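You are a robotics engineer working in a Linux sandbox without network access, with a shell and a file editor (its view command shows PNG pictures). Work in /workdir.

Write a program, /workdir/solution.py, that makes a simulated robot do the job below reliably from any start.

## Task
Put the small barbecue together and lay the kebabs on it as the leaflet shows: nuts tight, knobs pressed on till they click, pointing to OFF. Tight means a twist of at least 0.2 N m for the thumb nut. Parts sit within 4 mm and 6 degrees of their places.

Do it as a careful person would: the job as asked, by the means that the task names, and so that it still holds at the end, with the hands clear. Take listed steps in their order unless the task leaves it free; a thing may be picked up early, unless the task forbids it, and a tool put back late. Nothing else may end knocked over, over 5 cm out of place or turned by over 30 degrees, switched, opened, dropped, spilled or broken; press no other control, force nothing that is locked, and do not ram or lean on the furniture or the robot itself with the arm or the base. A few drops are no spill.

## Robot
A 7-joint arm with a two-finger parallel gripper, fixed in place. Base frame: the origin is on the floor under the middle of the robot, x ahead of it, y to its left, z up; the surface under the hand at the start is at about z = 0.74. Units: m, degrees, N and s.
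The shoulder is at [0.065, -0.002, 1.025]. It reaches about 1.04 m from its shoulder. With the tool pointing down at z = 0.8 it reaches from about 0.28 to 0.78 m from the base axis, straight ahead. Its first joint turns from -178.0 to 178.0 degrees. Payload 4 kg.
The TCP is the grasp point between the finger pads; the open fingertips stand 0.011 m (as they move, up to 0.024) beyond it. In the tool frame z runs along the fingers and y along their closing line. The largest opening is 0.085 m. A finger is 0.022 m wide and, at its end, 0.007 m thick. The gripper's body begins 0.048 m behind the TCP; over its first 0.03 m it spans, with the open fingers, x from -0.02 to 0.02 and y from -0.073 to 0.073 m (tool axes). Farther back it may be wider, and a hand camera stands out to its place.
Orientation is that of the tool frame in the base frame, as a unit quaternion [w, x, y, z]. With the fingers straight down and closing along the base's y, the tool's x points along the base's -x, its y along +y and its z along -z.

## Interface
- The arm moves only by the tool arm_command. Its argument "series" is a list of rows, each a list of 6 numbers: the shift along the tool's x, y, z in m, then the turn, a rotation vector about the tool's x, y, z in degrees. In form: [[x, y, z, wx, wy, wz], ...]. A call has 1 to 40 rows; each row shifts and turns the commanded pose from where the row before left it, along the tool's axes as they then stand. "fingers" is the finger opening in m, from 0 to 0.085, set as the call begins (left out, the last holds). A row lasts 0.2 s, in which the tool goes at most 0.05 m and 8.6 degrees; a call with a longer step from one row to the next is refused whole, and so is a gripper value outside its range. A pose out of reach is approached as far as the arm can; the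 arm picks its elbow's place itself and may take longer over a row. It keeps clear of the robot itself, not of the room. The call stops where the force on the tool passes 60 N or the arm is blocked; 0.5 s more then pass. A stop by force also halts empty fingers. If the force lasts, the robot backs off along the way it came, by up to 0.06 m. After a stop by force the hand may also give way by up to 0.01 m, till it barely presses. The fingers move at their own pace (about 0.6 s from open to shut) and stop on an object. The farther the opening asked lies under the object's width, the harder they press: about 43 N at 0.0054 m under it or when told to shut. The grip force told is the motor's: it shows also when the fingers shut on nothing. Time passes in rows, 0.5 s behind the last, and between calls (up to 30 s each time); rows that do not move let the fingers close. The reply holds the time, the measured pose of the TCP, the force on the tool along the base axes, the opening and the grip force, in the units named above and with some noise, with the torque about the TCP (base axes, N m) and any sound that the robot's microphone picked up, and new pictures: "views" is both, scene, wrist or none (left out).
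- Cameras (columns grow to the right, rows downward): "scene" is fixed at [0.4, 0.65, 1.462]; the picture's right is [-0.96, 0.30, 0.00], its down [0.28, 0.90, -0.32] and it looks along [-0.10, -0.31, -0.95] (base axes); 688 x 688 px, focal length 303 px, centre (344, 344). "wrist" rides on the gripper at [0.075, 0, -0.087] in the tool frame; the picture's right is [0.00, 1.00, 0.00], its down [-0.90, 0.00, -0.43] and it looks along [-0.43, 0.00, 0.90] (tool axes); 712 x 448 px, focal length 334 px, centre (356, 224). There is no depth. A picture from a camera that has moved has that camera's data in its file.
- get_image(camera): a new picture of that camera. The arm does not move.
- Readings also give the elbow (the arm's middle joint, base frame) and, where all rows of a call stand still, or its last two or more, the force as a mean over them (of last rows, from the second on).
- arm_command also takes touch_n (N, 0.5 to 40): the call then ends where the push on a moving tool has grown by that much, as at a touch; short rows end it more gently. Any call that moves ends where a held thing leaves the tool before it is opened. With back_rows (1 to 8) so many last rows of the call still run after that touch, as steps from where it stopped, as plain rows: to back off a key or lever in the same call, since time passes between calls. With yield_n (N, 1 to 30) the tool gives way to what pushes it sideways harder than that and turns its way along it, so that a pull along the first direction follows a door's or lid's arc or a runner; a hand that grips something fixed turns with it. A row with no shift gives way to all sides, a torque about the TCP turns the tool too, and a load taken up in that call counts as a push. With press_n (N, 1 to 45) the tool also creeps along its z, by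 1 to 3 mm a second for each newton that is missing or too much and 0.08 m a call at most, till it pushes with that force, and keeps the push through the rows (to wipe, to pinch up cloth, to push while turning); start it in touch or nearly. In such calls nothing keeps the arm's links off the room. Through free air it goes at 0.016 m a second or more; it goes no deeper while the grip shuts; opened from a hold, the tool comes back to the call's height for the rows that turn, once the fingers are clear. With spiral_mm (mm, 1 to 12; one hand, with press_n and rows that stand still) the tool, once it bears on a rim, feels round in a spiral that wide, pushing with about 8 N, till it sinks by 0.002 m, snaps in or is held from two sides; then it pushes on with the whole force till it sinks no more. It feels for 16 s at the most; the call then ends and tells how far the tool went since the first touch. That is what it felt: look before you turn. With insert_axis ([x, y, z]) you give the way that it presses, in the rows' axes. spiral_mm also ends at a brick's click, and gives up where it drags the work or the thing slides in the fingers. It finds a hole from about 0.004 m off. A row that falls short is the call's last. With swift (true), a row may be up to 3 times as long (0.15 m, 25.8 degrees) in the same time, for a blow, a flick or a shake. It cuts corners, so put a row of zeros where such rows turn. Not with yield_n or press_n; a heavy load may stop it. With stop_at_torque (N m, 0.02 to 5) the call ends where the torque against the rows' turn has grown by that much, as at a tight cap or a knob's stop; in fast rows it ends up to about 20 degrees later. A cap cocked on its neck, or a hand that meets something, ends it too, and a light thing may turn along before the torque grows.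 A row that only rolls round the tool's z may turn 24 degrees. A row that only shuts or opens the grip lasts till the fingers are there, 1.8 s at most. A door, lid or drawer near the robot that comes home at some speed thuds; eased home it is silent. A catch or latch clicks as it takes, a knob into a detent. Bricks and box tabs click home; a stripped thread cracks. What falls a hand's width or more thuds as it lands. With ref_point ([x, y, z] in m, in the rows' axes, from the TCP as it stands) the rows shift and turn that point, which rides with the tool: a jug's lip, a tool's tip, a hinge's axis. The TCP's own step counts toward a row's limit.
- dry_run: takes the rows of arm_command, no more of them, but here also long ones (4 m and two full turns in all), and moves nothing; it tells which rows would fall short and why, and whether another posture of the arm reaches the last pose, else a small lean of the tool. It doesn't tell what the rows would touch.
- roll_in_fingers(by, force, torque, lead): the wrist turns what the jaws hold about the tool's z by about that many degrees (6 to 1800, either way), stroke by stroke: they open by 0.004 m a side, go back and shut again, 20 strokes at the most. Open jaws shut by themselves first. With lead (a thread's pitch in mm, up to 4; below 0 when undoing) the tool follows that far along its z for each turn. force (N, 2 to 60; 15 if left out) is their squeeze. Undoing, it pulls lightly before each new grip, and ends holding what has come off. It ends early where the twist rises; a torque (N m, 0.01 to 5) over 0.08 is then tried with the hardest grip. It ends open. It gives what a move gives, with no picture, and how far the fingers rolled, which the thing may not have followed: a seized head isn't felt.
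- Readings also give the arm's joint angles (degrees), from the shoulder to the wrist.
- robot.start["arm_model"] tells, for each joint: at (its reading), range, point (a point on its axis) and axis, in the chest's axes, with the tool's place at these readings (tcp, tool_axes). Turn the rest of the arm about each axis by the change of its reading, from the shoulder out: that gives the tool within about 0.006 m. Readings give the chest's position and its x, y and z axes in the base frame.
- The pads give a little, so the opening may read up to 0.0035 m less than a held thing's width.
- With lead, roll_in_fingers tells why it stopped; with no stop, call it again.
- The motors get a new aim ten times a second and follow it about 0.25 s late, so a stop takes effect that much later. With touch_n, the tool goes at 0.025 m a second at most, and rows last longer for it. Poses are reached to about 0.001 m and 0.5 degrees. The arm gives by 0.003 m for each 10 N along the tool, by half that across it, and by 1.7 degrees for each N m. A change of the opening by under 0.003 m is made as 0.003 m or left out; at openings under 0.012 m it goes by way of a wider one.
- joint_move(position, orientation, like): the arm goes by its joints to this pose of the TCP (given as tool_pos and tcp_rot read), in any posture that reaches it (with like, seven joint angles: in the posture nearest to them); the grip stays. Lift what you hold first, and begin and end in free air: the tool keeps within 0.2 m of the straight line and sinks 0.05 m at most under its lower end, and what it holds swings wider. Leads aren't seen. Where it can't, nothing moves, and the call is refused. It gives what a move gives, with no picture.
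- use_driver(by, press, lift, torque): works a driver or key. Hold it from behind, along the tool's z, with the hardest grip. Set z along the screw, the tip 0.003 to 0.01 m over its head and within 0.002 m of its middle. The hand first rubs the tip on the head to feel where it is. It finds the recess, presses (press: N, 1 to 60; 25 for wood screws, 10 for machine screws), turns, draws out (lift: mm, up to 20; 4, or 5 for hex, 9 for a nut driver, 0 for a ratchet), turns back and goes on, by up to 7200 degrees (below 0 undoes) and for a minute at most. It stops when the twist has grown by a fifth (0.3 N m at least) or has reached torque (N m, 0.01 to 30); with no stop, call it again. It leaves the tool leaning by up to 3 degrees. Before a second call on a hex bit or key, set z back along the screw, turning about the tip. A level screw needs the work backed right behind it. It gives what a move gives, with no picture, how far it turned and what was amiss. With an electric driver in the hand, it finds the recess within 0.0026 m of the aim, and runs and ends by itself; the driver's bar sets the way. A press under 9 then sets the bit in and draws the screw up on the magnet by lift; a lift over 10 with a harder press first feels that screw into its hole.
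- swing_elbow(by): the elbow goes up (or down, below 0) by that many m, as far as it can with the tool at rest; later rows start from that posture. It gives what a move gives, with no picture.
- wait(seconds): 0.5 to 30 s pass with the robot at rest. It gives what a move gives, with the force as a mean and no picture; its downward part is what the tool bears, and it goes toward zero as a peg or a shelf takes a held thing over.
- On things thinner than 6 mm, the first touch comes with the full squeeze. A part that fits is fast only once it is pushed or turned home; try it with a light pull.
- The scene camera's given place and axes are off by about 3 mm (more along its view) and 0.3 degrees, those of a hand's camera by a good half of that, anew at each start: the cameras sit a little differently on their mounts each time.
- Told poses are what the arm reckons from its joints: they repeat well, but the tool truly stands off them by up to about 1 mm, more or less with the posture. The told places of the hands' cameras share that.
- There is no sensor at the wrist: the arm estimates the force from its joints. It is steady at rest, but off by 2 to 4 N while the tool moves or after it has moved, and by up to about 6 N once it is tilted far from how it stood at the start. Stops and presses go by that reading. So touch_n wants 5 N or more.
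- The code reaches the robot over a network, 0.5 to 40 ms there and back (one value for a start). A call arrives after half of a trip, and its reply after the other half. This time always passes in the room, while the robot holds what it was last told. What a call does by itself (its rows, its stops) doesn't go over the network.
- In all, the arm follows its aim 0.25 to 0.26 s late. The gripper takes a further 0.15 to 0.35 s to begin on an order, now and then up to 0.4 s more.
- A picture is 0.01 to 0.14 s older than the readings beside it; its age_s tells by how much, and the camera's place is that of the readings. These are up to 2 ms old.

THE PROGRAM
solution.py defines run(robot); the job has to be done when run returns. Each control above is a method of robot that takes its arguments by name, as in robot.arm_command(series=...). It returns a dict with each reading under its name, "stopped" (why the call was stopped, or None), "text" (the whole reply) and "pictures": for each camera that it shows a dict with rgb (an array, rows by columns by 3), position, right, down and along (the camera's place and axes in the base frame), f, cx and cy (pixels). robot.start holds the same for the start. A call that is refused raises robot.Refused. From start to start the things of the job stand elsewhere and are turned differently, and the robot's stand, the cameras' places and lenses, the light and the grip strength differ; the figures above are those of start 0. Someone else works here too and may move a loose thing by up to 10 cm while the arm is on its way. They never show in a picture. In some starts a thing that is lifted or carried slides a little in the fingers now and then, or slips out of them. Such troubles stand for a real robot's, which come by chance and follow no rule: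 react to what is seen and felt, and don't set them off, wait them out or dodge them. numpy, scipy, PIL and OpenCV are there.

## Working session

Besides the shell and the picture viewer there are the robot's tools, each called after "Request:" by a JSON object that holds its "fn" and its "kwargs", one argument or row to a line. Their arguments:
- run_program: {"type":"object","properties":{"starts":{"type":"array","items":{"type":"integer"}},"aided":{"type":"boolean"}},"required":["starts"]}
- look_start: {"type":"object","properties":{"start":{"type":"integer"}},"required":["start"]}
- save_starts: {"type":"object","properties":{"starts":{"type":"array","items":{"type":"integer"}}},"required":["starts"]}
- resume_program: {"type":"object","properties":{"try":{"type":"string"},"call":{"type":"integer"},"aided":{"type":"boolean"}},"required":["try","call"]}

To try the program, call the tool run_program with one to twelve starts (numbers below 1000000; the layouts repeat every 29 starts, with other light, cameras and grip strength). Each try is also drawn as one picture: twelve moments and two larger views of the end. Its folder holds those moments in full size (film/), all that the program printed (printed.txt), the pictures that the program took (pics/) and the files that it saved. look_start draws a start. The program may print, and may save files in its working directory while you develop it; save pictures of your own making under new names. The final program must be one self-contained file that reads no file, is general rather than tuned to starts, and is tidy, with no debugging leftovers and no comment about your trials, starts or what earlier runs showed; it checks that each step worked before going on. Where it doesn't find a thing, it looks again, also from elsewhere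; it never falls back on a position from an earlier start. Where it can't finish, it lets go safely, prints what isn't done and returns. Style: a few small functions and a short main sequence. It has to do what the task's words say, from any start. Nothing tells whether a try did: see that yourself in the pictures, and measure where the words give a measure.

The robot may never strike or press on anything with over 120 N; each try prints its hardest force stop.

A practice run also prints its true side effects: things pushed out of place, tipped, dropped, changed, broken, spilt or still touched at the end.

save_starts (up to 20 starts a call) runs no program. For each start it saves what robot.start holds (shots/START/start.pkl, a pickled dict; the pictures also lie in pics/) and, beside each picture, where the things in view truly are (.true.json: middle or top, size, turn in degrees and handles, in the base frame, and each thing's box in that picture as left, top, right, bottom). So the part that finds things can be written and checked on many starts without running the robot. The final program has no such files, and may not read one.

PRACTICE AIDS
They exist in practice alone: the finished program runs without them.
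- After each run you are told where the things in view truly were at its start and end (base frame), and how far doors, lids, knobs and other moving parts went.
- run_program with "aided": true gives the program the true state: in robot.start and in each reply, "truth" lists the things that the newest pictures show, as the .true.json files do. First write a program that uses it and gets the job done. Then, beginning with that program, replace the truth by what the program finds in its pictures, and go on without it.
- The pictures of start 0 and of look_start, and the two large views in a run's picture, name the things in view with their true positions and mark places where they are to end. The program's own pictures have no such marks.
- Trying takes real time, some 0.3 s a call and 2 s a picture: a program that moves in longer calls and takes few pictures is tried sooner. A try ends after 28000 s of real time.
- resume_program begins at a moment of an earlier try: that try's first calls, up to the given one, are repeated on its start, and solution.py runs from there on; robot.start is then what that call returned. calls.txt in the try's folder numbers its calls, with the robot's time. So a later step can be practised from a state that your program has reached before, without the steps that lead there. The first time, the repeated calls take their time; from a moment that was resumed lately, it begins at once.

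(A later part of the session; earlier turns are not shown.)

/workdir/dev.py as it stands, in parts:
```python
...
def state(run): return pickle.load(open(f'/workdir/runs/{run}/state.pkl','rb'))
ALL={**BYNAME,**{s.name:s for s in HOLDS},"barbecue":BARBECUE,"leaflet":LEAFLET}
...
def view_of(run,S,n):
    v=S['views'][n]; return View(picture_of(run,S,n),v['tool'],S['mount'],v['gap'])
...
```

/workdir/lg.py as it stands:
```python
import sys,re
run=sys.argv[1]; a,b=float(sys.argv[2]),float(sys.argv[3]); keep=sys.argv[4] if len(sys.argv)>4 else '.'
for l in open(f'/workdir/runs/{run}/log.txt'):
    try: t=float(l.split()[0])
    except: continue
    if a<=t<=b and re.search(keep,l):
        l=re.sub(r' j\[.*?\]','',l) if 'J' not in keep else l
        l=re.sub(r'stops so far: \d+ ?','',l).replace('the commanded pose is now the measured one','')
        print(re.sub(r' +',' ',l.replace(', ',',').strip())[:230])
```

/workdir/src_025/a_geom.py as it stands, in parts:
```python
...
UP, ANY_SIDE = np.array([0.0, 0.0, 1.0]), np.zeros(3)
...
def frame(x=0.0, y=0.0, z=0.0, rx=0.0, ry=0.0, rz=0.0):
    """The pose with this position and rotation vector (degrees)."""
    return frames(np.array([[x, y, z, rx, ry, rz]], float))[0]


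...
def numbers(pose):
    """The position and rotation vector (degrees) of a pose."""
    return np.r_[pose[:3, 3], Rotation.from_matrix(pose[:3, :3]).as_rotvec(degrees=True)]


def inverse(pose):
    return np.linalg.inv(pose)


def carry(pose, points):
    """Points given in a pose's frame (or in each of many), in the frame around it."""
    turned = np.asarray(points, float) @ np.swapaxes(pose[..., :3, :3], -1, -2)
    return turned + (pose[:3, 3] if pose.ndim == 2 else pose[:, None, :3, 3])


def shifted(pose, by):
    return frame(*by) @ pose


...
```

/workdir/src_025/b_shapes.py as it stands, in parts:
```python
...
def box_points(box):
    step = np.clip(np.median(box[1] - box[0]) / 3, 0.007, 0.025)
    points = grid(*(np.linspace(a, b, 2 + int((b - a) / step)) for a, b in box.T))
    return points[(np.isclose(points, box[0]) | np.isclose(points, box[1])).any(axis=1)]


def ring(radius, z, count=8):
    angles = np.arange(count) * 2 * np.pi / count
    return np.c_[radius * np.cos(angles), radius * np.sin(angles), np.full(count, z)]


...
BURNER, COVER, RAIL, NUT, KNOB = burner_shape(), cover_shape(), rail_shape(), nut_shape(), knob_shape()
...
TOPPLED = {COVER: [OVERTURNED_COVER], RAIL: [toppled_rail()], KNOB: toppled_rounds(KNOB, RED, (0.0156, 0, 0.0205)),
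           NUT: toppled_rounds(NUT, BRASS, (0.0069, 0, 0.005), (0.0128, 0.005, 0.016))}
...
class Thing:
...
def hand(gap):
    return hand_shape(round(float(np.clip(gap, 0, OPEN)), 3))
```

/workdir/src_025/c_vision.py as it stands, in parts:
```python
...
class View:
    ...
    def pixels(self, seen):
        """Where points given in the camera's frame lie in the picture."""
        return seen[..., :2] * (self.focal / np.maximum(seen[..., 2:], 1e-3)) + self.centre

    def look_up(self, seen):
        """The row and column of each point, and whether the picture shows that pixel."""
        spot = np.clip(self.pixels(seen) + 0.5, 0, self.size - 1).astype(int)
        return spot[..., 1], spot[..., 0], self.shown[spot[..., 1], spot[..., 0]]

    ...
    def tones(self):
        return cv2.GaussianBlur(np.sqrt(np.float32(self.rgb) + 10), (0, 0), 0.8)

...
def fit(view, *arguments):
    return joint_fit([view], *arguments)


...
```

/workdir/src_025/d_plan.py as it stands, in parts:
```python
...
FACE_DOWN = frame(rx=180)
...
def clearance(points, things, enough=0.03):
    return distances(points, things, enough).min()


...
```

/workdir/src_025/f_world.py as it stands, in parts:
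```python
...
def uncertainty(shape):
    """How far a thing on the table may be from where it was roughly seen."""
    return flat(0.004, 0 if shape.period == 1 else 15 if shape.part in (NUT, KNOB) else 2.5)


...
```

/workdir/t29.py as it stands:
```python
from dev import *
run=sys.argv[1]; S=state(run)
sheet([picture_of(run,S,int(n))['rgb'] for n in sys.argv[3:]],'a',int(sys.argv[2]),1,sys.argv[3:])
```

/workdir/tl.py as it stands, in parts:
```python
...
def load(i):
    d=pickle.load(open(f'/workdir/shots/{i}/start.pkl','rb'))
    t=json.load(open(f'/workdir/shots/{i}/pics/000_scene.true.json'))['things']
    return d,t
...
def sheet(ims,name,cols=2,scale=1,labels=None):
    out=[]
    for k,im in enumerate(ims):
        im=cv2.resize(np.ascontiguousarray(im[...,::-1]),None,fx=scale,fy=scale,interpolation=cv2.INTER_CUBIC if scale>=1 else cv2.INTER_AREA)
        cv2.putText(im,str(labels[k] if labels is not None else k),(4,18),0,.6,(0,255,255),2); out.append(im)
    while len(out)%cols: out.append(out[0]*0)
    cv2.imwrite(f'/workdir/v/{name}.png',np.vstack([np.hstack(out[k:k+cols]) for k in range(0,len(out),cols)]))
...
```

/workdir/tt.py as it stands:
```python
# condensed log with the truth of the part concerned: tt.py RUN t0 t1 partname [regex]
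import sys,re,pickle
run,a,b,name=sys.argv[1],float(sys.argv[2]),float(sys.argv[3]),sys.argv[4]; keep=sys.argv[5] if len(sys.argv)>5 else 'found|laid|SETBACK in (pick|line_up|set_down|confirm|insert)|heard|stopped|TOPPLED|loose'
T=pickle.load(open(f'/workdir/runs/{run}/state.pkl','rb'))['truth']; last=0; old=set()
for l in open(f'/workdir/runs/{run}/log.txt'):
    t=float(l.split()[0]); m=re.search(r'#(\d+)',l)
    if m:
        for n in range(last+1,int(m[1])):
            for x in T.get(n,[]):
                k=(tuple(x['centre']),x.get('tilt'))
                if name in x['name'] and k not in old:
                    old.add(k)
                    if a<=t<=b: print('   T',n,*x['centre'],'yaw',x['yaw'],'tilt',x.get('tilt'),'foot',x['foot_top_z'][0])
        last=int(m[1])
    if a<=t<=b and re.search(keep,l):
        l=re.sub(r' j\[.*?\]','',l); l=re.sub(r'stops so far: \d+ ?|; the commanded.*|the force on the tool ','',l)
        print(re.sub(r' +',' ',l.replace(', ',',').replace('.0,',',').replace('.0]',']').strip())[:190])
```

```bash
cd /workdir && python3 tt.py 026_start163 380 520 cover 'found|laid|SETBACK in pick|DROPPED|loose|press_n' | cut -c1-170 | head -24; for r in 157 160 164 168 170; do echo == $r; python3 tt.py 026_start$r 0 900 nut 'DROPPED thumb|DEAD' | awk '!/ 0\.7[6-9]| 0\.8[0-9]* yaw| 0\.9[0-9]* yaw/ || /0\.7[45][0-9]* yaw/' | cut -c1-70 | tail -n +5 | head -22; done
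```

```text
384.8 laid burner tube [170,500,740,0,0,17.9] [0,0,0,0,0,0]
392.9 loose [('burner tube',[170.1,500.2,740,0,0,18.2])]
392.9 found burner tube [170.1,500.2,740,0,0,18.2] grasp [0,0,26.4,-0,0,0] 0.0
400.6 found burner tube [170.2,500.3,740,0,0,18.1] grasp [0,0,26.4,-0,0,0] 0.0
432.5 found flame cover [298.9,658,740,0,0,64.9] grasp [0,0,24.1,-0,0,0] 0.0
436.8 found flame cover [299.4,658.5,740,0,0,64.8] grasp [0,0,24.1,-0,0,0] 0.0
   T 239 0.299 0.657 0.774 yaw -25.0 tilt 0 foot 0.76
454.9 DROPPED flame cover 239
   T 246 0.31 0.657 0.754 yaw -26.0 tilt 0 foot 0.74
464.0 loose [('flame cover',[475.3,584.9,740,0,0,134.1]),('flame cover',[309.7,658.1,740,0,0,63.8])]
464.0 found flame cover [309.7,658.1,740,0,0,63.8] grasp [0,0,24.1,-0,0,0] 0.0
466.5 found flame cover [309.9,657.3,740,0,0,63.8] grasp [0,0,24.1,-0,0,0] 0.0
   T 260 0.309 0.656 0.773 yaw -26.0 tilt 0 foot 0.76
   T 263 0.406 0.415 0.877 yaw -44.0 tilt 0 foot 0.863
   T 265 0.406 0.416 0.846 yaw -45.0 tilt 0 foot 0.832
   T 267 0.406 0.416 0.847 yaw -44.0 tilt 0 foot 0.833
   T 269 0.407 0.416 0.804 yaw -44.0 tilt 0 foot 0.79
495.8 found flame cover [475.2,585.2,740,0,0,134] grasp [47.1,2.4,30.5,-8,12,-0.8] 7.0
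500.2 found flame cover [474.5,585.2,740,0,0,134.1] grasp [47.1,2.4,30.5,-8,12,-0.8] 7.0
   T 284 0.476 0.586 0.773 yaw -136.0 tilt 0 foot 0.76
517.5 DROPPED flame cover 284
== 157
373.0 DROPPED thumb nut 222
   T 229 0.531 -0.537 0.748 yaw 130.0 tilt 0 foot 0.74
436.2 DROPPED thumb nut 262
   T 269 0.911 -0.216 0.748 yaw -164.0 tilt 0 foot 0.74
499.3 DROPPED thumb nut 301
   T 309 0.695 -0.037 0.748 yaw 35.0 tilt 0 foot 0.74
   T 353 0.517 -0.057 0.748 yaw 49.0 tilt 0 foot 0.74
   T 367 0.536 -0.015 0.748 yaw 49.0 tilt 0 foot 0.74
== 160
405.5 DROPPED thumb nut 253
   T 260 0.494 0.051 0.748 yaw -27.0 tilt 0 foot 0.74
477.0 DROPPED thumb nut 302
   T 309 0.408 1.142 0.013 yaw -102.0 tilt 90 foot -0.006
   T 370 0.656 -0.166 0.753 yaw -25.0 tilt 90 foot 0.735
   T 381 0.655 -0.168 0.753 yaw -24.0 tilt 90 foot 0.734
   T 405 0.71 -0.16 0.748 yaw 29.0 tilt 0 foot 0.74
   T 427 0.711 -0.18 0.753 yaw 161.0 tilt 90 foot 0.736
   T 445 0.787 -0.08 0.748 yaw -22.0 tilt 180 foot 0.74
   T 464 0.71 -0.12 0.753 yaw -15.0 tilt 90 foot 0.735
   T 482 0.682 -0.159 0.748 yaw 12.0 tilt 0 foot 0.74
   T 503 0.642 -0.139 0.753 yaw 159.0 tilt 90 foot 0.735
== 164
304.8 DROPPED thumb nut 184
   T 191 0.057 0.379 0.013 yaw 117.0 tilt 90 foot -0.003
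374.7 DROPPED thumb nut 232
   T 239 0.398 -0.021 0.751 yaw -164.0 tilt 41 foot 0.734
448.9 DROPPED thumb nut 283
   T 291 0.452 -0.088 0.748 yaw -158.0 tilt 0 foot 0.74
639.1 DEAD
== 168
297.6 DROPPED thumb nut 178
   T 185 0.624 -0.287 0.748 yaw -114.0 tilt 180 foot 0.74
372.6 DROPPED thumb nut 222
   T 229 0.161 -0.04 0.054 yaw -62.0 tilt 0 foot 0.046
   T 243 0.382 0.088 0.748 yaw -176.0 tilt 0 foot 0.74
   T 302 0.591 0.411 0.753 yaw 43.0 tilt 90 foot 0.735
   T 319 0.65 0.391 0.748 yaw 86.0 tilt 0 foot 0.74
565.4 DROPPED thumb nut 329
   T 336 0.627 0.439 0.748 yaw -56.0 tilt 180 foot 0.74
   T 368 0.584 0.313 0.753 yaw -137.0 tilt 90 foot 0.737
   T 387 0.631 0.301 0.748 yaw 97.0 tilt 0 foot 0.74
834.1 DEAD
== 170
414.2 DROPPED thumb nut 235
   T 243 0.704 0.391 0.748 yaw -102.0 tilt 180 foot 0.74
478.8 DROPPED thumb nut 279
   T 287 -0.23 0.179 0.008 yaw 144.0 tilt 180 foot 0.0
   T 346 0.635 -0.131 0.753 yaw -173.0 tilt 90 foot 0.737
   T 365 0.651 -0.15 0.748 yaw -108.0 tilt 0 foot 0.74
652.8 DROPPED thumb nut 375
   T 382 0.677 -0.141 0.748 yaw -41.0 tilt 0 foot 0.74
881.0 DEADTraceback (most recent call last):
  File "/workdir/tt.py", line 6, in <module>
    t=float(l.split()[0]); m=re.search(r'#(\d+)',l)
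ValueError: could not convert string to float: 'File'
```

```bash
cd /workdir && sed -i 's/^    t=float(l.split()\[0\]); m=/    if not re.match(r" *[0-9]+\\.[0-9] ",l): continue\n    t=float(l.split()[0]); m=/' tt.py && python3 lg.py 024_start170 0 3000 'found gas|mount' ; python3 lg.py 026_start170 0 100 mount; python3 lg.py 026_start170 933 943 '#|J'; python3 tt.py 026_start163 517 600 cover 'found|laid|SETBACK in pick|loose|press_n' | cut -c1-170 | head -10; python3 tt.py 026_start160 600 900 nut 'laid|loose' | cut -c1-120 | head -22; python3 t29.py 026_start170 2 531 535
```

```text
74.7 mount [1.2,-0.9,2.8,-0.0,0.1,-0.3] bbq [396.3,411.7,739.3,0.0,0.0,40.1] [1,2,2,2,2,2,2,4]
1302.6 found gas knob [232.1,290.9,740.0,0.0,0.0,45.2] grasp [0.0,0.0,26.6,-0.0,0.0,0.0] 0.0
1310.2 found gas knob [232.0,290.5,740.0,0.0,0.0,43.7] grasp [0.0,0.0,26.6,-0.0,0.0,0.0] 0.0
1357.1 found gas knob [558.0,445.8,740.0,0.0,0.0,123.9] grasp [-0.2,1.3,27.4,-4.2,-5.0,-79.9] 0.5
1360.8 found gas knob [557.9,446.2,740.0,0.0,0.0,125.0] grasp [-5.3,-1.5,31.6,11.4,-13.8,-60.4] 8.5
74.0 mount [1.1,-1.2,2.5,-0.1,0.1,-0.3] bbq [396.7,411.5,739.5,0.0,0.0,40.1] [1,2,2,2,2,2,2,4]
933.2 #530 arm_ 11 {} p[0.5557,0.446,0.9068] F[-3.5,1.4,-0.7] g0.0853/0.1 j[39.9,51.7,-5.8,51.7,5.6,70.9,-9.5]
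936.2 #532 arm_ 5 {'fingers': 0.041} p[0.5559,0.4456,0.9074] F[-3.4,1.3,-0.7] g0.0416/0.1 j[39.9,51.6,-5.8,51.9,5.6,70.7,-9.5]
937.4 #533 arm_ 3 {} p[0.554,0.4419,0.8526] F[-1.8,1.9,-1.0] g0.0416/0.0 j[39.6,53.7,-5.6,57.9,5.9,62.6,-9.9]
938.5 #534 arm_ 3 {} p[0.5537,0.4423,0.8127] F[-1.7,1.2,-1.4] g0.0416/0.2 j[40.0,56.4,-5.1,59.8,6.1,58.3,-10.7]
940.2 #536 arm_ 3 {} p[0.5573,0.4457,0.7971] F[-2.1,0.5,0.1] g0.0416/0.1 j[40.1,58.2,-5.0,58.9,6.2,57.4,-10.8]
942.2 #537 arm_ 7 {'touch_n': 10} p[0.5572,0.4455,0.7771] F[-1.8,-0.4,-0.1] g0.0416/0.0 j[39.6,59.5,-5.3,60.2,6.0,54.4,-10.4] stopped in row 7: the force on the tool changed by as much as was asked; the commanded pose now lies on 
   T 291 0.497 0.654 0.752 yaw 35.0 tilt 153 foot 0.728
545.5 loose [('flame cover overturned',[499.4,656.4,740,0,0,-55.9])]
556.4 SETBACK in pick it lay cornered and had to be slid into the open
577.1 loose [('flame cover overturned',[499.5,655.1,740,0,0,-53.6])]
590.1 SETBACK in pick it lay cornered and had to be slid into the open
   T 326 0.498 0.654 0.752 yaw 35.0 tilt 153 foot 0.728
   T 381 0.655 -0.168 0.753 yaw -24.0 tilt 90 foot 0.734
622.1 loose [('thumb nut on its side',[657.5,-169.4,740,-0,-0,-111.9])]
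662.7 laid thumb nut [710,-160,740,-0,-0,-105.7] [0,0,2,0,0,0]
668.4 loose [('thumb nut overturned',[710.7,-161.4,740,0,0,0])]
   T 405 0.71 -0.16 0.748 yaw 29.0 tilt 0 foot 0.74
707.1 laid thumb nut on its side [710,-180,740,0,0,70.9] [0,0,2.4,0,0,0]
   T 427 0.711 -0.18 0.753 yaw 161.0 tilt 90 foot 0.736
755.8 laid thumb nut [790,-80,740,0,0,-46.5] [0,0,1.9,0,0,0]
760.0 loose [('thumb nut on its side',[720.1,-162.1,740,0,0,27.4]),('thumb nut overturned',[788.7,-81.2,740,0,0,0])]
   T 445 0.787 -0.08 0.748 yaw -22.0 tilt 180 foot 0.74
794.2 laid thumb nut on its side [710,-120,740,0,0,74.5] [0,0,2.4,0,0,0]
   T 464 0.71 -0.12 0.753 yaw -15.0 tilt 90 foot 0.735
832.4 laid thumb nut [680,-160,740,0,0,59.7] [0,0,1.9,0,0,0]
838.5 loose [('thumb nut overturned',[682.2,-160.4,740,0,0,0])]
   T 482 0.682 -0.159 0.748 yaw 12.0 tilt 0 foot 0.74
880.5 laid thumb nut on its side [640,-140,740,0,0,68] [0,0,2.4,0,0,0]
   T 503 0.642 -0.139 0.753 yaw 159.0 tilt 90 foot 0.735
```

View /workdir/v/a.png

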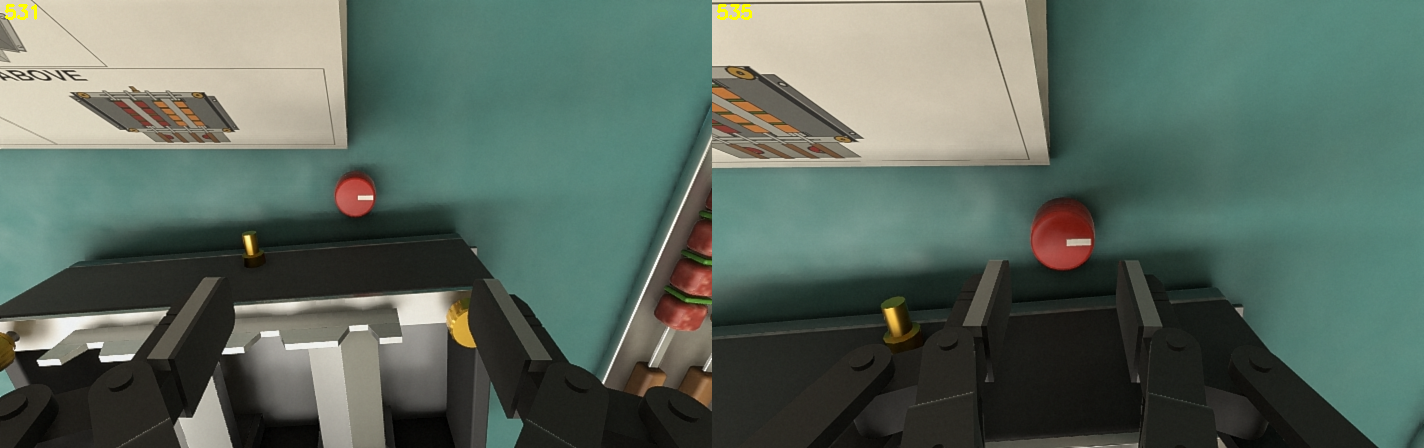

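```bash
cd /workdir && grep "#537 " runs/026_start170/log.txt | cut -c120-; cat > t33.py <<'EOF'
from dev import *
run='026_start170'
S=state(run); B=S['barbecue']
th=[Thing(ALL[a],p) for a,p in S['fixed'] if 'kebab' not in a]
tool=frame(.5582,.4456,.74,rz=125)@frame(0,.0013,.0274,-4.7,-4.7,-89.9)@FACE_DOWN
print(numbers(inverse(B)@tool@FACE_DOWN).round(3), numbers(inverse(B)@th[1].pose).round(3))
for dz in (0,.0095):
    t=shifted(tool,dz*UP)
    for i,b in enumerate(hand(.041).boxes):
        p=carry(t,box_points(b)); o=[(x.shape.name,round(1e3*clearance(p,[x]),1)) for x in th if clearance(p,[x])<.02]
        if o: print(dz,i,o)
EOF
python3 t33.py; ls runs/026_start170/film | head -30
```

```text
2, 6.0, 54.4, -10.4] stopped in row 7: the force on the tool changed by as much as was asked; the commanded pose now lies on the row's line, as far along as the tool got
[ 0.144 -0.078  0.028 -0.268 -5.981 -5.118] [ 2.000e-01  1.340e-01  1.000e-03  0.000e+00  0.000e+00 -4.915e+00]
0 3 [('barbecue', np.float64(15.1))]
0 6 [('barbecue', np.float64(15.0)), ('skewer rail', np.float64(19.8))]
0 7 [('barbecue', np.float64(14.8)), ('skewer rail', np.float64(15.8)), ('thumb nut', np.float64(18.6))]
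0 8 [('barbecue', np.float64(6.9)), ('skewer rail', np.float64(7.9)), ('thumb nut', np.float64(4.4))]
0 9 [('skewer rail', np.float64(4.6)), ('thumb nut', np.float64(11.6))]
0 10 [('leaflet', np.float64(7.0))]
0.0095 6 [('barbecue', np.float64(15.0)), ('skewer rail', np.float64(16.2))]
0.0095 7 [('barbecue', np.float64(15.6)), ('skewer rail', np.float64(16.3)), ('thumb nut', np.float64(14.9))]
0.0095 8 [('barbecue', np.float64(8.1)), ('skewer rail', np.float64(9.3)), ('thumb nut', np.float64(5.6))]
0.0095 9 [('skewer rail', np.float64(4.8)), ('thumb nut', np.float64(14.0))]
0.0095 10 [('leaflet', np.float64(7.0))]
00_0s.png
01_67s.png
02_115s.png
03_188s.png
04_266s.png
05_418s.png
06_581s.png
07_853s.png
08_996s.png
09_1227s.png
10_1432s.png
11_1750s.png
```

```bash
cd /workdir && grep -E "(kebab|knob).*(slipped|left the tool|not seen in the jaws)" runs/*/printed.txt | cut -c1-110; cat > t34.py <<'EOF'
# close views of upright / overturned nuts with truth: fit qualities
from dev import *
rows=[]
for d in sorted(glob.glob('runs/0[12]*/state.pkl')):
    run=d.split('/')[1]
    if int(run[:3])<15: continue
    S=state(run); T=S.get('truth') or {}
    if not T: continue
    ns=sorted({m for m,a,p,q,sp,g in S['fits'] if a=='thumb nut overturned'})
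    for n in ns:
        v=S['views'][n]; cam=v['tool']@S['mount']
        for x in T.get(n,[]):
            if x['name']=='thumb nut' and x['tilt'] in (0,180) and abs(x['foot_top_z'][0]-.74)<.002:
                c=carry(inverse(cam),x['centre'])
                if np.linalg.norm(c)<.26 and np.hypot(*c[:2])<.06: rows.append((run,n,x['centre'],x['tilt']))
pickle.dump(rows,open('nuts.pkl','wb')); print(len(rows),sum(r[3]==180 for r in rows))
ims=[];labs=[]
over=TOPPLED[NUT][1]
for run,n,c,t in sorted(rows,key=lambda r:r[3]):
    S=state(run); v=view_of(run,S,n); g=frame(c[0],c[1],.74)
    q=[fit(v,s,g,uncertainty(s))[1] for s in (NUT,over)]
    u=v.pixels(carry(inverse(v.camera),c)).astype(int)
    ims.append(cv2.resize(v.rgb[u[1]-32:u[1]+32,u[0]-32:u[0]+32].astype(np.uint8),None,fx=2,fy=2,interpolation=cv2.INTER_CUBIC)); labs.append('%s%d %d'%('o' if t else 'u',q[0]*100,q[1]*100))
sheet(ims,'a',11,1,labs)
EOF
python3 t34.py; sed -n 1,140p src/c_vision.py
```

```text
runs/018_start91/printed.txt:gas knob, right: it is not seen in the jaws
runs/018_start91/printed.txt:gas knob, right: it is not seen in the jaws
runs/018_start91/printed.txt:gas knob, right: it is not seen in the jaws
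runs/018_start91/printed.txt:gas knob, right: it is not seen in the jaws
runs/018_start91/printed.txt:gas knob, right: it is not seen in the jaws
runs/018_start91/printed.txt:gas knob, right: it is not seen in the jaws
runs/018_start91/printed.txt:gas knob, right: it is not seen in the jaws
runs/021_start138/printed.txt:gas knob, right: it slipped out of the jaws
runs/022_start148/printed.txt:lamb kebab, inner left: stopped in row 4: the held thing left the tool; the comm
runs/022_start154/printed.txt:lamb kebab, outer left: stopped in row 6: the held thing left the tool; the comm
runs/023_start159/printed.txt:gas knob, left: stopped in row 6: the held thing left the tool; the commanded po
128 15
# ---------------------------------------------------------------- seeing

TABLE_TINT = np.array([0.63, 1.0, 0.95], np.float32)
BINS = 8


class View:
    """A picture with its camera's pose, and the colours and edges found in it."""

    def __init__(self, picture, tool=None, mount=None, gap=None):
        self.rgb, self.tool, self.gap = np.asarray(picture["rgb"])[..., :3], tool, gap
        self.focal, self.centre = picture["f"], np.array([picture["cx"], picture["cy"]]) - 0.5
        self.size = np.array(self.rgb.shape[1::-1])
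        self.camera = camera_pose(picture) if tool is None else tool @ mount

    def pixels(self, seen):
        """Where points given in the camera's frame lie in the picture."""
        return seen[..., :2] * (self.focal / np.maximum(seen[..., 2:], 1e-3)) + self.centre

    def look_up(self, seen):
        """The row and column of each point, and whether the picture shows that pixel."""
        spot = np.clip(self.pixels(seen) + 0.5, 0, self.size - 1).astype(int)
        return spot[..., 1], spot[..., 0], self.shown[spot[..., 1], spot[..., 0]]

    def colour_at(self, points, colour):
        row, column, shown = self.look_up(carry(inverse(self.camera), points))
        return self.colours[colour, row, column] / 255 * shown

    @cached_property
    def shown(self):
        """The pixels that the hand's own fingers leave free."""
        mask = np.zeros(self.rgb.shape[:2], np.uint8)
        mask[2:-2, 2:-2] = 1
        for box in hand(self.gap).boxes[:8] if self.tool is not None else ():
            corners = self.pixels(carry(inverse(self.camera) @ self.tool, grid(*box.T)))
            cv2.fillConvexPoly(mask, cv2.convexHull(corners.round().astype(np.int32)), 0)
        return cv2.erode(mask, np.ones((3, 3))).astype(bool)

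    @cached_property
    def colours(self):
        """How much (0 to 255) each pixel has of each of the COLOURS, with the table as the white balance."""
        rgb = cv2.GaussianBlur(np.float32(self.rgb), (0, 0), 0.7) + 4
        r, g, b = rgb[::4, ::4].reshape(-1, 3).T
        teal = (g > 1.25 * r) & (b > 1.15 * r) & (g > 60)
        level = 130
        if teal.mean() > 0.03:
            tint = np.median(np.c_[r, g, b][teal], axis=0)
            level = tint[1]
            rgb *= np.clip(TABLE_TINT * level / tint, 0.92, 1.08)
        r, g, b = np.moveaxis(rgb, 2, 0)
        cool, warm, hue = (g - r) / g, (r - b) / r, (g - b) / np.maximum(r - b, 1)
        grey = ramp(cool, 0.24, 0.14) * ramp(warm, 0.33, 0.22) * ramp(b / g, 0.62, 0.72)
        strong, bright = ramp(warm, 0.22, 0.38), ramp(np.maximum(r, g) / level, 0.6, 0.8)
        return np.stack([np.uint8(255 * share) for share in (
            ramp(cool, 0.14, 0.24) * ramp(b / g, 0.65, 0.8) * ramp(g / level, 0.3, 0.5),
            grey * bright,
            grey * (1 - bright),
            strong * ramp(hue, 0.45, 0.6) * ramp(cool, 0.3, 0.15),
            strong * ramp(hue, 0.3, 0.18),
            strong * ramp(hue, 0.2, 0.32) * ramp(hue, 0.8, 0.66),
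            ramp(cool, 0.1, 0.25) * ramp(b / g, 0.8, 0.62),
            ramp(np.float32(self.rgb[..., :2].min(axis=2)), 220, 240))])

    @cached_property
    def tones(self):
        return cv2.GaussianBlur(np.sqrt(np.float32(self.rgb) + 10), (0, 0), 0.8)

    @cached_property
    def edge_distance(self):
        """For each of the BINS directions, each pixel's distance to an edge that runs so."""
        slopes = np.stack([cv2.Sobel(self.tones, cv2.CV_32F, *order) for order in ((1, 0), (0, 1))])
        channel = (slopes ** 2).sum(axis=0).argmax(axis=2)
        dx, dy = np.take_along_axis(slopes, channel[None, ..., None], axis=3)[..., 0]
        edge = cv2.Canny(*((100 * d).astype(np.int16) for d in (dx, dy)), 60, 120, L2gradient=True) > 0
        way = np.arctan2(dx, -dy) * BINS / np.pi
        others = (np.uint8(~(edge & (abs(wrap(way - k, BINS)) < 1.1))) for k in range(BINS))
        return np.stack([np.uint8(cv2.distanceTransform(mask, cv2.DIST_L2, 3).clip(0, 255)) for mask in others])


def camera_pose(picture):
    pose = frame(*picture["position"])
    axes = np.column_stack([picture[axis] for axis in ("right", "down", "along")])
    pose[:3, :3] = Rotation.from_matrix(axes).as_matrix()
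    return pose


def unhidden(view, points, things):
    """Which of the points none of the things hides."""
    free = np.ones(len(points), bool)
    for thing in things:
        start = carry(inverse(thing.pose), points)
        way = carry(inverse(thing.pose), view.camera[:3, 3]) - start + 1e-9
        for low, high in thing.shape.boxes:
            a, b = (low + 0.001 - start) / way, (high - 0.001 - start) / way
            enter, leave = np.minimum(a, b).max(axis=1), np.maximum(a, b).min(axis=1)
            free &= (enter > leave) | (leave < 0) | (enter > 1)
    return free


def share_shown(view, thing, hiders):
    points = carry(thing.pose, thing.shape.spots[:, :3])
    return (view.look_up(carry(inverse(view.camera), points))[2] & unhidden(view, points, hiders)).mean()


def edges_seen(placed, edges):
    """Edge points and a point a little along each, in the camera's frame, and which face it."""
    turn = np.swapaxes(placed[..., :3, :3], -1, -2)
    points, along = carry(placed, edges[:, :3]), edges[:, 3:6] @ turn
    facing = ((edges[:, 6:9] @ turn) * points).sum(axis=-1) <= 0
    across = np.cross(along, points)
    points = points + edges[:, 9:] * across / (np.linalg.norm(across, axis=-1, keepdims=True) + 1e-9)
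    return points, points + 0.001 * along, facing


def colour_score(view, spots, seen, least=0.3):
    """How well the spots shown (counted as the least share of all or more) have their colours."""
    row, column, shown = view.look_up(seen)
    has, weight = view.colours[spots[:, 3].astype(int), row, column] / 255, abs(spots[:, 4])
    may_have = np.maximum(has, view.colours[GLARE, row, column] / 255)
    agrees = np.where(spots[:, 4] > 0, may_have - 0.5, 0.5 - has) * shown
    return 0.5 + agrees @ weight / np.maximum(shown @ weight, least * weight.sum())


def edge_score(view, edges, placed, slack):
    """The share of the visible edge points that have an edge within the slack (m).

    Edges along and across the shape count alike, however few there are of one kind.
    """
    points, ahead, facing = edges_seen(placed, edges)
    row, column, shown = view.look_up(points)
    step = view.pixels(ahead) - view.pixels(points)
    way = np.round(np.arctan2(step[..., 1], step[..., 0]) * BINS / np.pi).astype(int) % BINS
    reach = 1.5 + slack * view.focal / np.maximum(points[..., 2], 0.05)
    near = np.exp(-(view.edge_distance[way, row, column] / reach) ** 2)
    shown, kinds = shown & facing, np.c_[edges[:, 3] ** 2, 1 - edges[:, 3] ** 2]
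    shares = ((near * shown) @ kinds + 0.2) / np.maximum(shown @ kinds + 0.2, 0.1 * kinds.sum(axis=0) + 1)
    return np.sqrt(shares.prod(axis=-1))


def rater(view, shape, pose, hiders):
```

View /workdir/v/a.png

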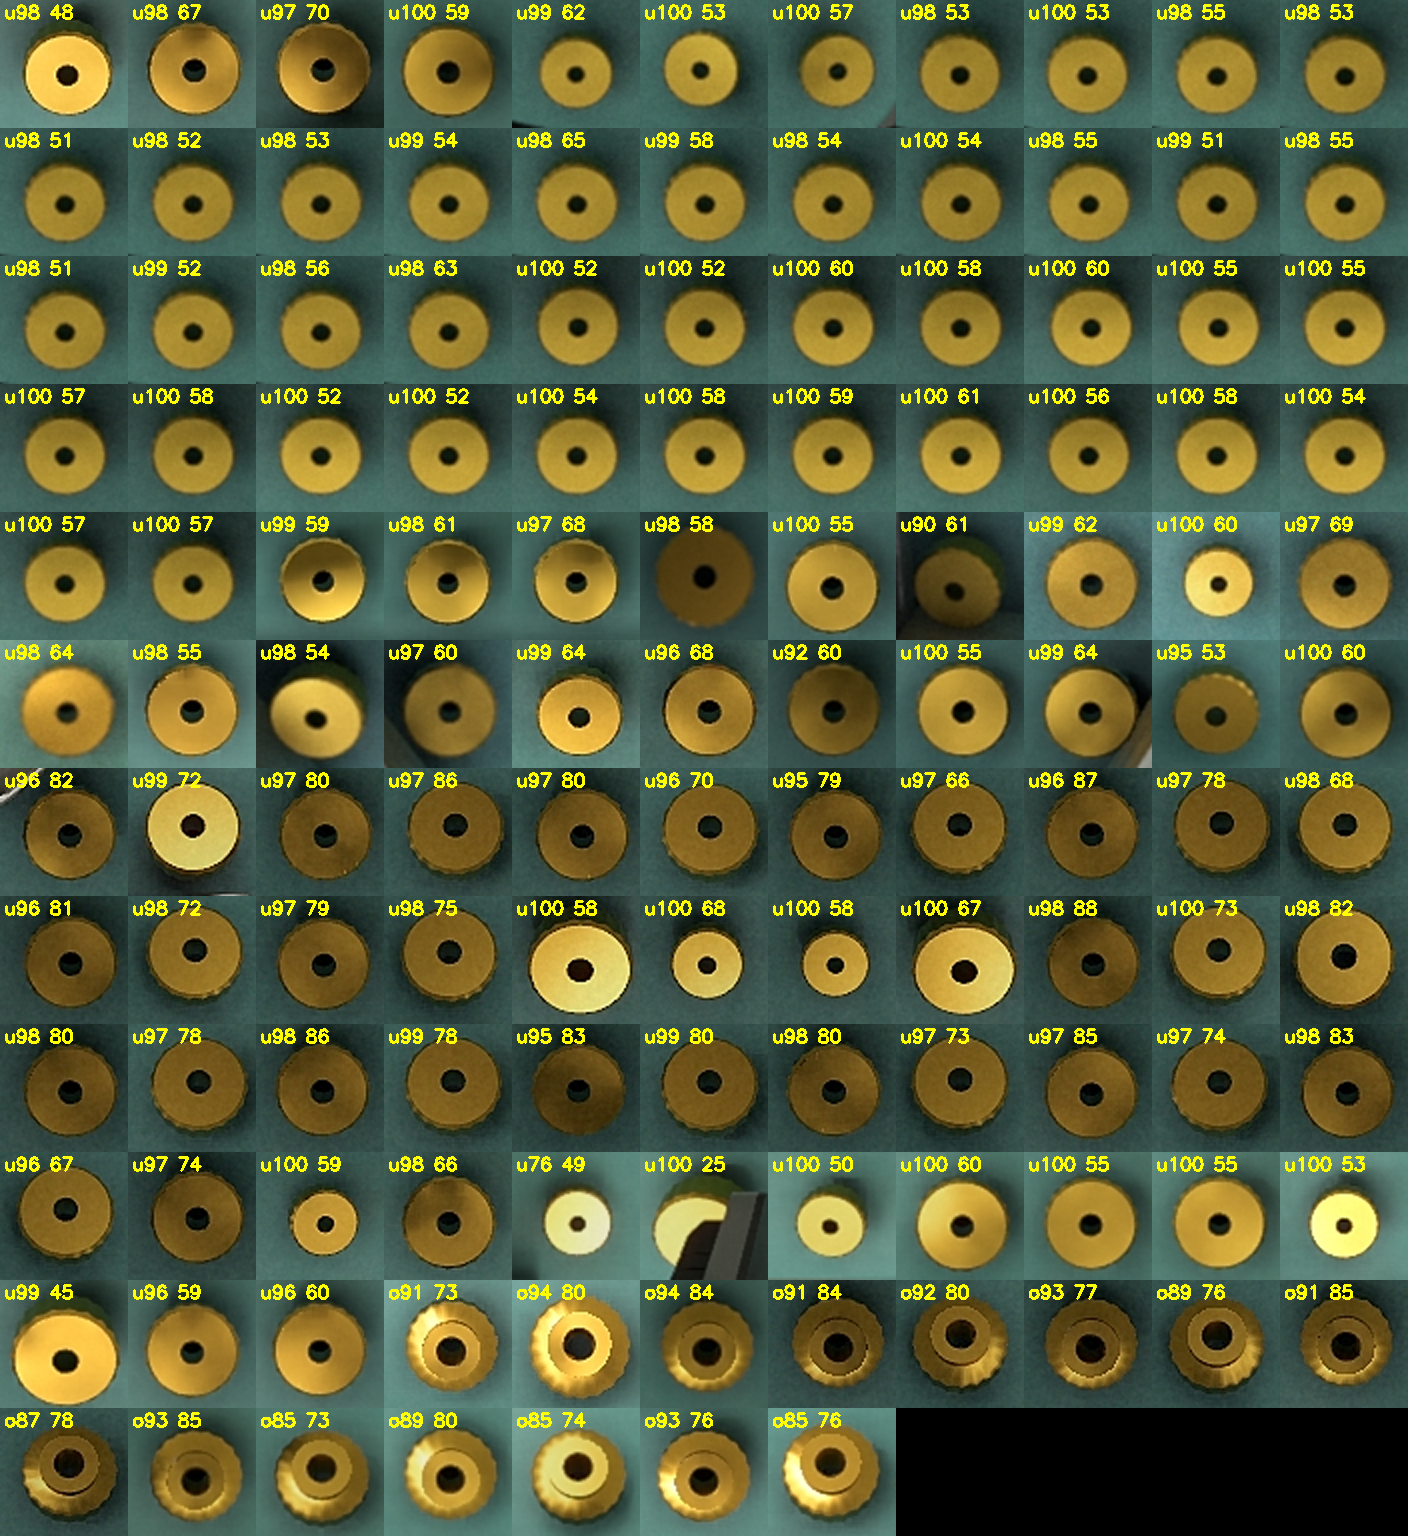

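```bash
cd /workdir && sed -n 140,300p src/c_vision.py; cat > t35.py <<'EOF'
from dev import *
rows=pickle.load(open('nuts.pkl','rb'))
def bore(view,pose):
    rings=np.arange(0.0002,0.0064,0.0003)
    row,column,_=view.look_up(carry(inverse(view.camera)@pose,np.array([ring(r,0.016,24) for r in rings])))
    red=view.tones[row,column,0]
    return 0.0003*(red<(np.median(red[:6])+np.median(red[-4:]))/2).sum(axis=0).mean()
out={0:[],180:[]}
for run,n,c,t in rows:
    S=state(run); v=view_of(run,S,n); g=frame(c[0],c[1],.74)
    out[t].append([round(1e3*bore(v,fit(v,s,g,uncertainty(s))[0]),2) for s in (NUT,TOPPLED[NUT][1])])
for t in out: a=np.sort(out[t],axis=0); print(t,a[:4].T.tolist(),a[-4:].T.tolist())
EOF
python3 t35.py
```

```text
def rater(view, shape, pose, hiders):
    """A function that gives the colour and edge scores of a shape at poses near this one."""
    spots, edges = (rows[unhidden(view, carry(pose, rows[:, :3]), hiders)] for rows in (shape.spots, shape.edges))

    def rate(poses, slack):
        if len(spots) < 4 or len(edges) < 8:
            return np.zeros((2, len(poses)))
        placed = inverse(view.camera) @ poses
        return np.array([colour_score(view, spots, carry(placed, spots[:, :3])),
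                         edge_score(view, edges, placed, slack)])
    return rate


def search(rate, poses_for, spread, size, count):
    """The change of pose that rates best; spread tells how far to try each of its six numbers."""
    best, scale, chance = np.zeros((1, 6)), 1.0, np.random.default_rng(0)
    size = np.linalg.norm(spread[:3]) + np.radians(spread[3:].max()) * size
    for _ in range(5):
        trials = best[chance.integers(len(best), size=count)] + chance.normal(size=(count, 6)) * spread * scale
        trials = np.vstack([best, trials])
        scores = (0.3 + 0.7 * scale, 1) @ rate(poses_for(frames(trials)), 0.35 * size * scale)
        scores -= 0.004 * ((trials / np.maximum(spread, 1e-9)) ** 2).sum(axis=1)
        best, scale = trials[np.argsort(-scores)[:8]], 0.5 * scale
    return best[0]


def edge_matches(view, shape, pose, reach, hiders=()):
    """Model edge points with the picture's edge found across each: point, normal and weight."""
    points, ahead, facing = edges_seen(inverse(view.camera) @ pose, shape.edges)
    keep = facing & view.look_up(points)[2] & unhidden(view, carry(view.camera, points), hiders)
    if not keep.any():
        return shape.edges[:0], np.zeros((0, 2)), np.zeros((0, 2)), np.zeros(0)
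    pixel = view.pixels(points[keep])
    normal = (view.pixels(ahead[keep]) - pixel)[:, ::-1] * (1, -1)
    normal /= np.linalg.norm(normal, axis=1, keepdims=True) + 1e-9
    steps = np.arange(-reach - 1, reach + 1.1, 0.5)
    line = (pixel[:, None] + normal[:, None] * steps[:, None]).astype(np.float32)
    profile = cv2.remap(view.tones, line[..., 0], line[..., 1], cv2.INTER_CUBIC)
    slope, steps = np.linalg.norm(profile[:, 2:] - profile[:, :-2], axis=2), steps[2:-2]
    before, at, after = slope[:, :-2], slope[:, 1:-1], slope[:, 2:]
    merit = ((at >= before) & (at > after)) * np.tanh(at / 0.6) / (1 + (steps / reach) ** 2)
    index = np.arange(len(merit)), merit.argmax(axis=1)
    bend = np.minimum(before[index] - 2 * at[index] + after[index], -1e-6)
    offset = steps[index[1]] + np.clip(0.25 * (before[index] - after[index]) / bend, -0.5, 0.5)
    weight = ramp(at[index], 0.15, 0.5) * (merit[index] > 0)
    return shape.edges[keep], pixel + normal * offset[:, None], normal, weight


def misfit(view, placed, matches):
    edges, found, normal, weight = matches
    return ((view.pixels(edges_seen(placed, edges)[0]) - found) * normal).sum(axis=1) * weight


def solve(residuals, spread, start, softness):
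    """The numbers that make the residuals (pixels) small while they stay within their spread."""
    free = spread > 0

    def expand(values):
        full = np.zeros(len(spread))
        full[free] = values * spread[free]
        return full

    def cost(values):
        errors = residuals(expand(values))
        return np.r_[softness * np.sign(errors) * np.sqrt(np.log1p((errors / softness) ** 2)), values]

    return expand(least_squares(cost, start[free] / spread[free], method="lm", max_nfev=100, xtol=1e-3).x)


def joint_rater(views, shape, pose, hiders):
    """Like rater, for the mean over several views."""
    raters = [rater(view, shape, pose, hiders) for view in views]
    return lambda poses, slack=0.0003: np.mean([rate(poses, slack) for rate in raters], axis=0)


def joint_fit(views, shape, pose, spread, hiders=(), count=200, pivot=frame()):
    """The pose near the given one at which the shape suits the pictures, and how well (0 to 1).

    The spread is told along and about the axes of the pivot, a pose in the shape's frame.
    """
    def changed(by):
        return before @ by @ after

    def residuals(by):
        placed = cameras @ changed(frame(*by))
        return np.concatenate([misfit(*sight) for sight in zip(views, placed, matches)])

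    spread, before, after = np.array(spread, float), pose @ pivot, inverse(pivot)
    cameras, rate = inverse([view.camera for view in views]), joint_rater(views, shape, pose, hiders)
    change = search(rate, changed, spread, abs(carry(after, shape.edges[:, :3])).mean(), count)
    for reach in (4, 2.5):
        matches = [edge_matches(view, shape, changed(frame(*change)), reach, hiders) for view in views]
        change = solve(residuals, spread, change, reach / 3)
    pose = changed(frame(*change))
    colour, edges = joint_rater(views, shape, pose, hiders)(pose[None])[:, 0]
    return pose, edges * ramp(colour, *shape.colour_needed)


def fit(view, *arguments):
    return joint_fit([view], *arguments)


def refit(view, shape, pose, near, far, hiders=(), pivot=frame()):
    """Fits a shape close to where it should be, unless a pose farther off suits clearly better.

    Gives the pose, how well it suits, and whether it is the farther one.
    """
    def merit(result, spread):
        change = numbers(inverse(pose @ pivot) @ result[0] @ pivot)
        return result[1] - 0.01 * ((change / np.maximum(spread, 1e-4)) ** 2).sum()

    close = fit(view, shape.alone, pose, near, hiders, 200, pivot)
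    if merit(close, near) < 0.93:
        wide = fit(view, shape.alone, pose, far, hiders, 800, pivot)
        if merit(wide, far) > merit(close, near) + 0.07:
            return *wide, True
    return *close, False


def flat(shift, turn):
    """The spread of a thing that lies on a level surface."""
    return np.array([shift, shift, 0, 0, 0, turn])


def hole_pattern(view, pose):
    """How clearly the burner's row of holes shows in a picture if the burner has this pose."""
    xs = np.linspace(-0.052, 0.052, 160)
    points = carry(pose, grid(xs, 0, 0.0187))
    toward = view.camera[:3, 3] - points
    row, column, shown = view.look_up(carry(inverse(view.camera), points))
    shown = shown & (toward @ pose[:3, 2] > 0.3 * np.linalg.norm(toward, axis=1))
    if shown.mean() < 0.4:
        return 0.0
    tone = view.tones[row[shown], column[shown], 0]
    return abs(((tone / tone.mean() - 1) * np.exp(2j * np.pi * xs[shown] / 0.0065)).mean())


def proposals(view, shape, places, headings, count):
    """The poses, from all places and headings, at which the shape's colours agree best."""
    if not len(places):
        return []
    seen, scores = carry(inverse(view.camera), places)[:, None], np.zeros((len(headings), len(places)))
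    few = slice(None, None, 1 + len(shape.spots) // 12)
    for row, turn in zip(scores, headings):
        spots = carry(frame(rz=turn), shape.spots[:, :3]) @ view.camera[:3, :3]
        likely = colour_score(view, shape.spots[few], seen + spots[few], 0.9) > 0.66
        row[likely] = colour_score(view, shape.spots, seen[likely] + spots, 0.9)
    best, found = scores.max(axis=0), []
    while len(found) < count and best.max() > 0.66:
        index = best.argmax()
        found.append(frame(*places[index], rz=headings[scores[:, index].argmax()]))
        offset = abs(carry(inverse(found[-1]), places))
        best[(offset[:, :2] < np.maximum(0.6 * abs(shape.hull[:, :2]).max(axis=0), 0.02)).all(axis=1)] = 0
    return found


0 [[2.56, 2.56, 2.59, 2.61], [2.6, 2.6, 2.61, 2.61]] [[3.22, 3.22, 3.22, 4.34], [3.24, 3.24, 3.29, 4.75]]
180 [[3.18, 3.32, 3.34, 3.35], [3.42, 3.54, 3.59, 3.61]] [[3.66, 3.69, 3.71, 3.79], [3.76, 3.84, 3.86, 3.86]]
```

```bash
cd /workdir && cat > t35.py <<'EOF'
from dev import *
rows=pickle.load(open('nuts.pkl','rb'))
def tone(view,pose,radii,n=36):
    pix=view.pixels(carry(inverse(view.camera)@pose,np.array([ring(r,0.016,n) for r in radii]))).astype(np.float32)
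    return cv2.remap(view.tones,pix[...,0],pix[...,1],cv2.INTER_LINEAR)[...,:2].sum(axis=2)
def m(view,pose):
    t=tone(view,pose,np.linspace(.0055,.0095,9)); t=t/t.mean()
    bend=t[:-4]-2*t[2:-2]+t[4:]
    sm=(bend+np.roll(bend,1,1)+np.roll(bend,-1,1))/3
    return np.median(abs(sm).max(axis=0)),np.percentile(abs(sm).max(axis=0),70), np.median(np.ptp(t,axis=0))
out={0:[],180:[]}
for run,n,c,t in rows:
    S=state(run); v=view_of(run,S,n); g=frame(c[0],c[1],.74)
    out[t].append(np.round(1e3*np.array(m(v,fit(v,NUT,g,uncertainty(NUT))[0]))))
for t in out: a=np.sort(out[t],axis=0); print(t,a[:5].T.tolist(),a[-5:].T.tolist())
EOF
python3 t35.py
```

```text
0 [[1.0, 1.0, 1.0, 2.0, 2.0], [1.0, 1.0, 1.0, 3.0, 3.0], [1.0, 2.0, 3.0, 4.0, 6.0]] [[11.0, 13.0, 13.0, 13.0, 15.0], [16.0, 16.0, 17.0, 18.0, 43.0], [43.0, 44.0, 45.0, 56.0, 64.0]]
180 [[81.0, 90.0, 93.0, 108.0, 119.0], [107.0, 111.0, 118.0, 132.0, 141.0], [74.0, 85.0, 123.0, 134.0, 145.0]] [[155.0, 159.0, 182.0, 205.0, 209.0], [206.0, 212.0, 247.0, 282.0, 297.0], [198.0, 213.0, 227.0, 231.0, 239.0]]
```

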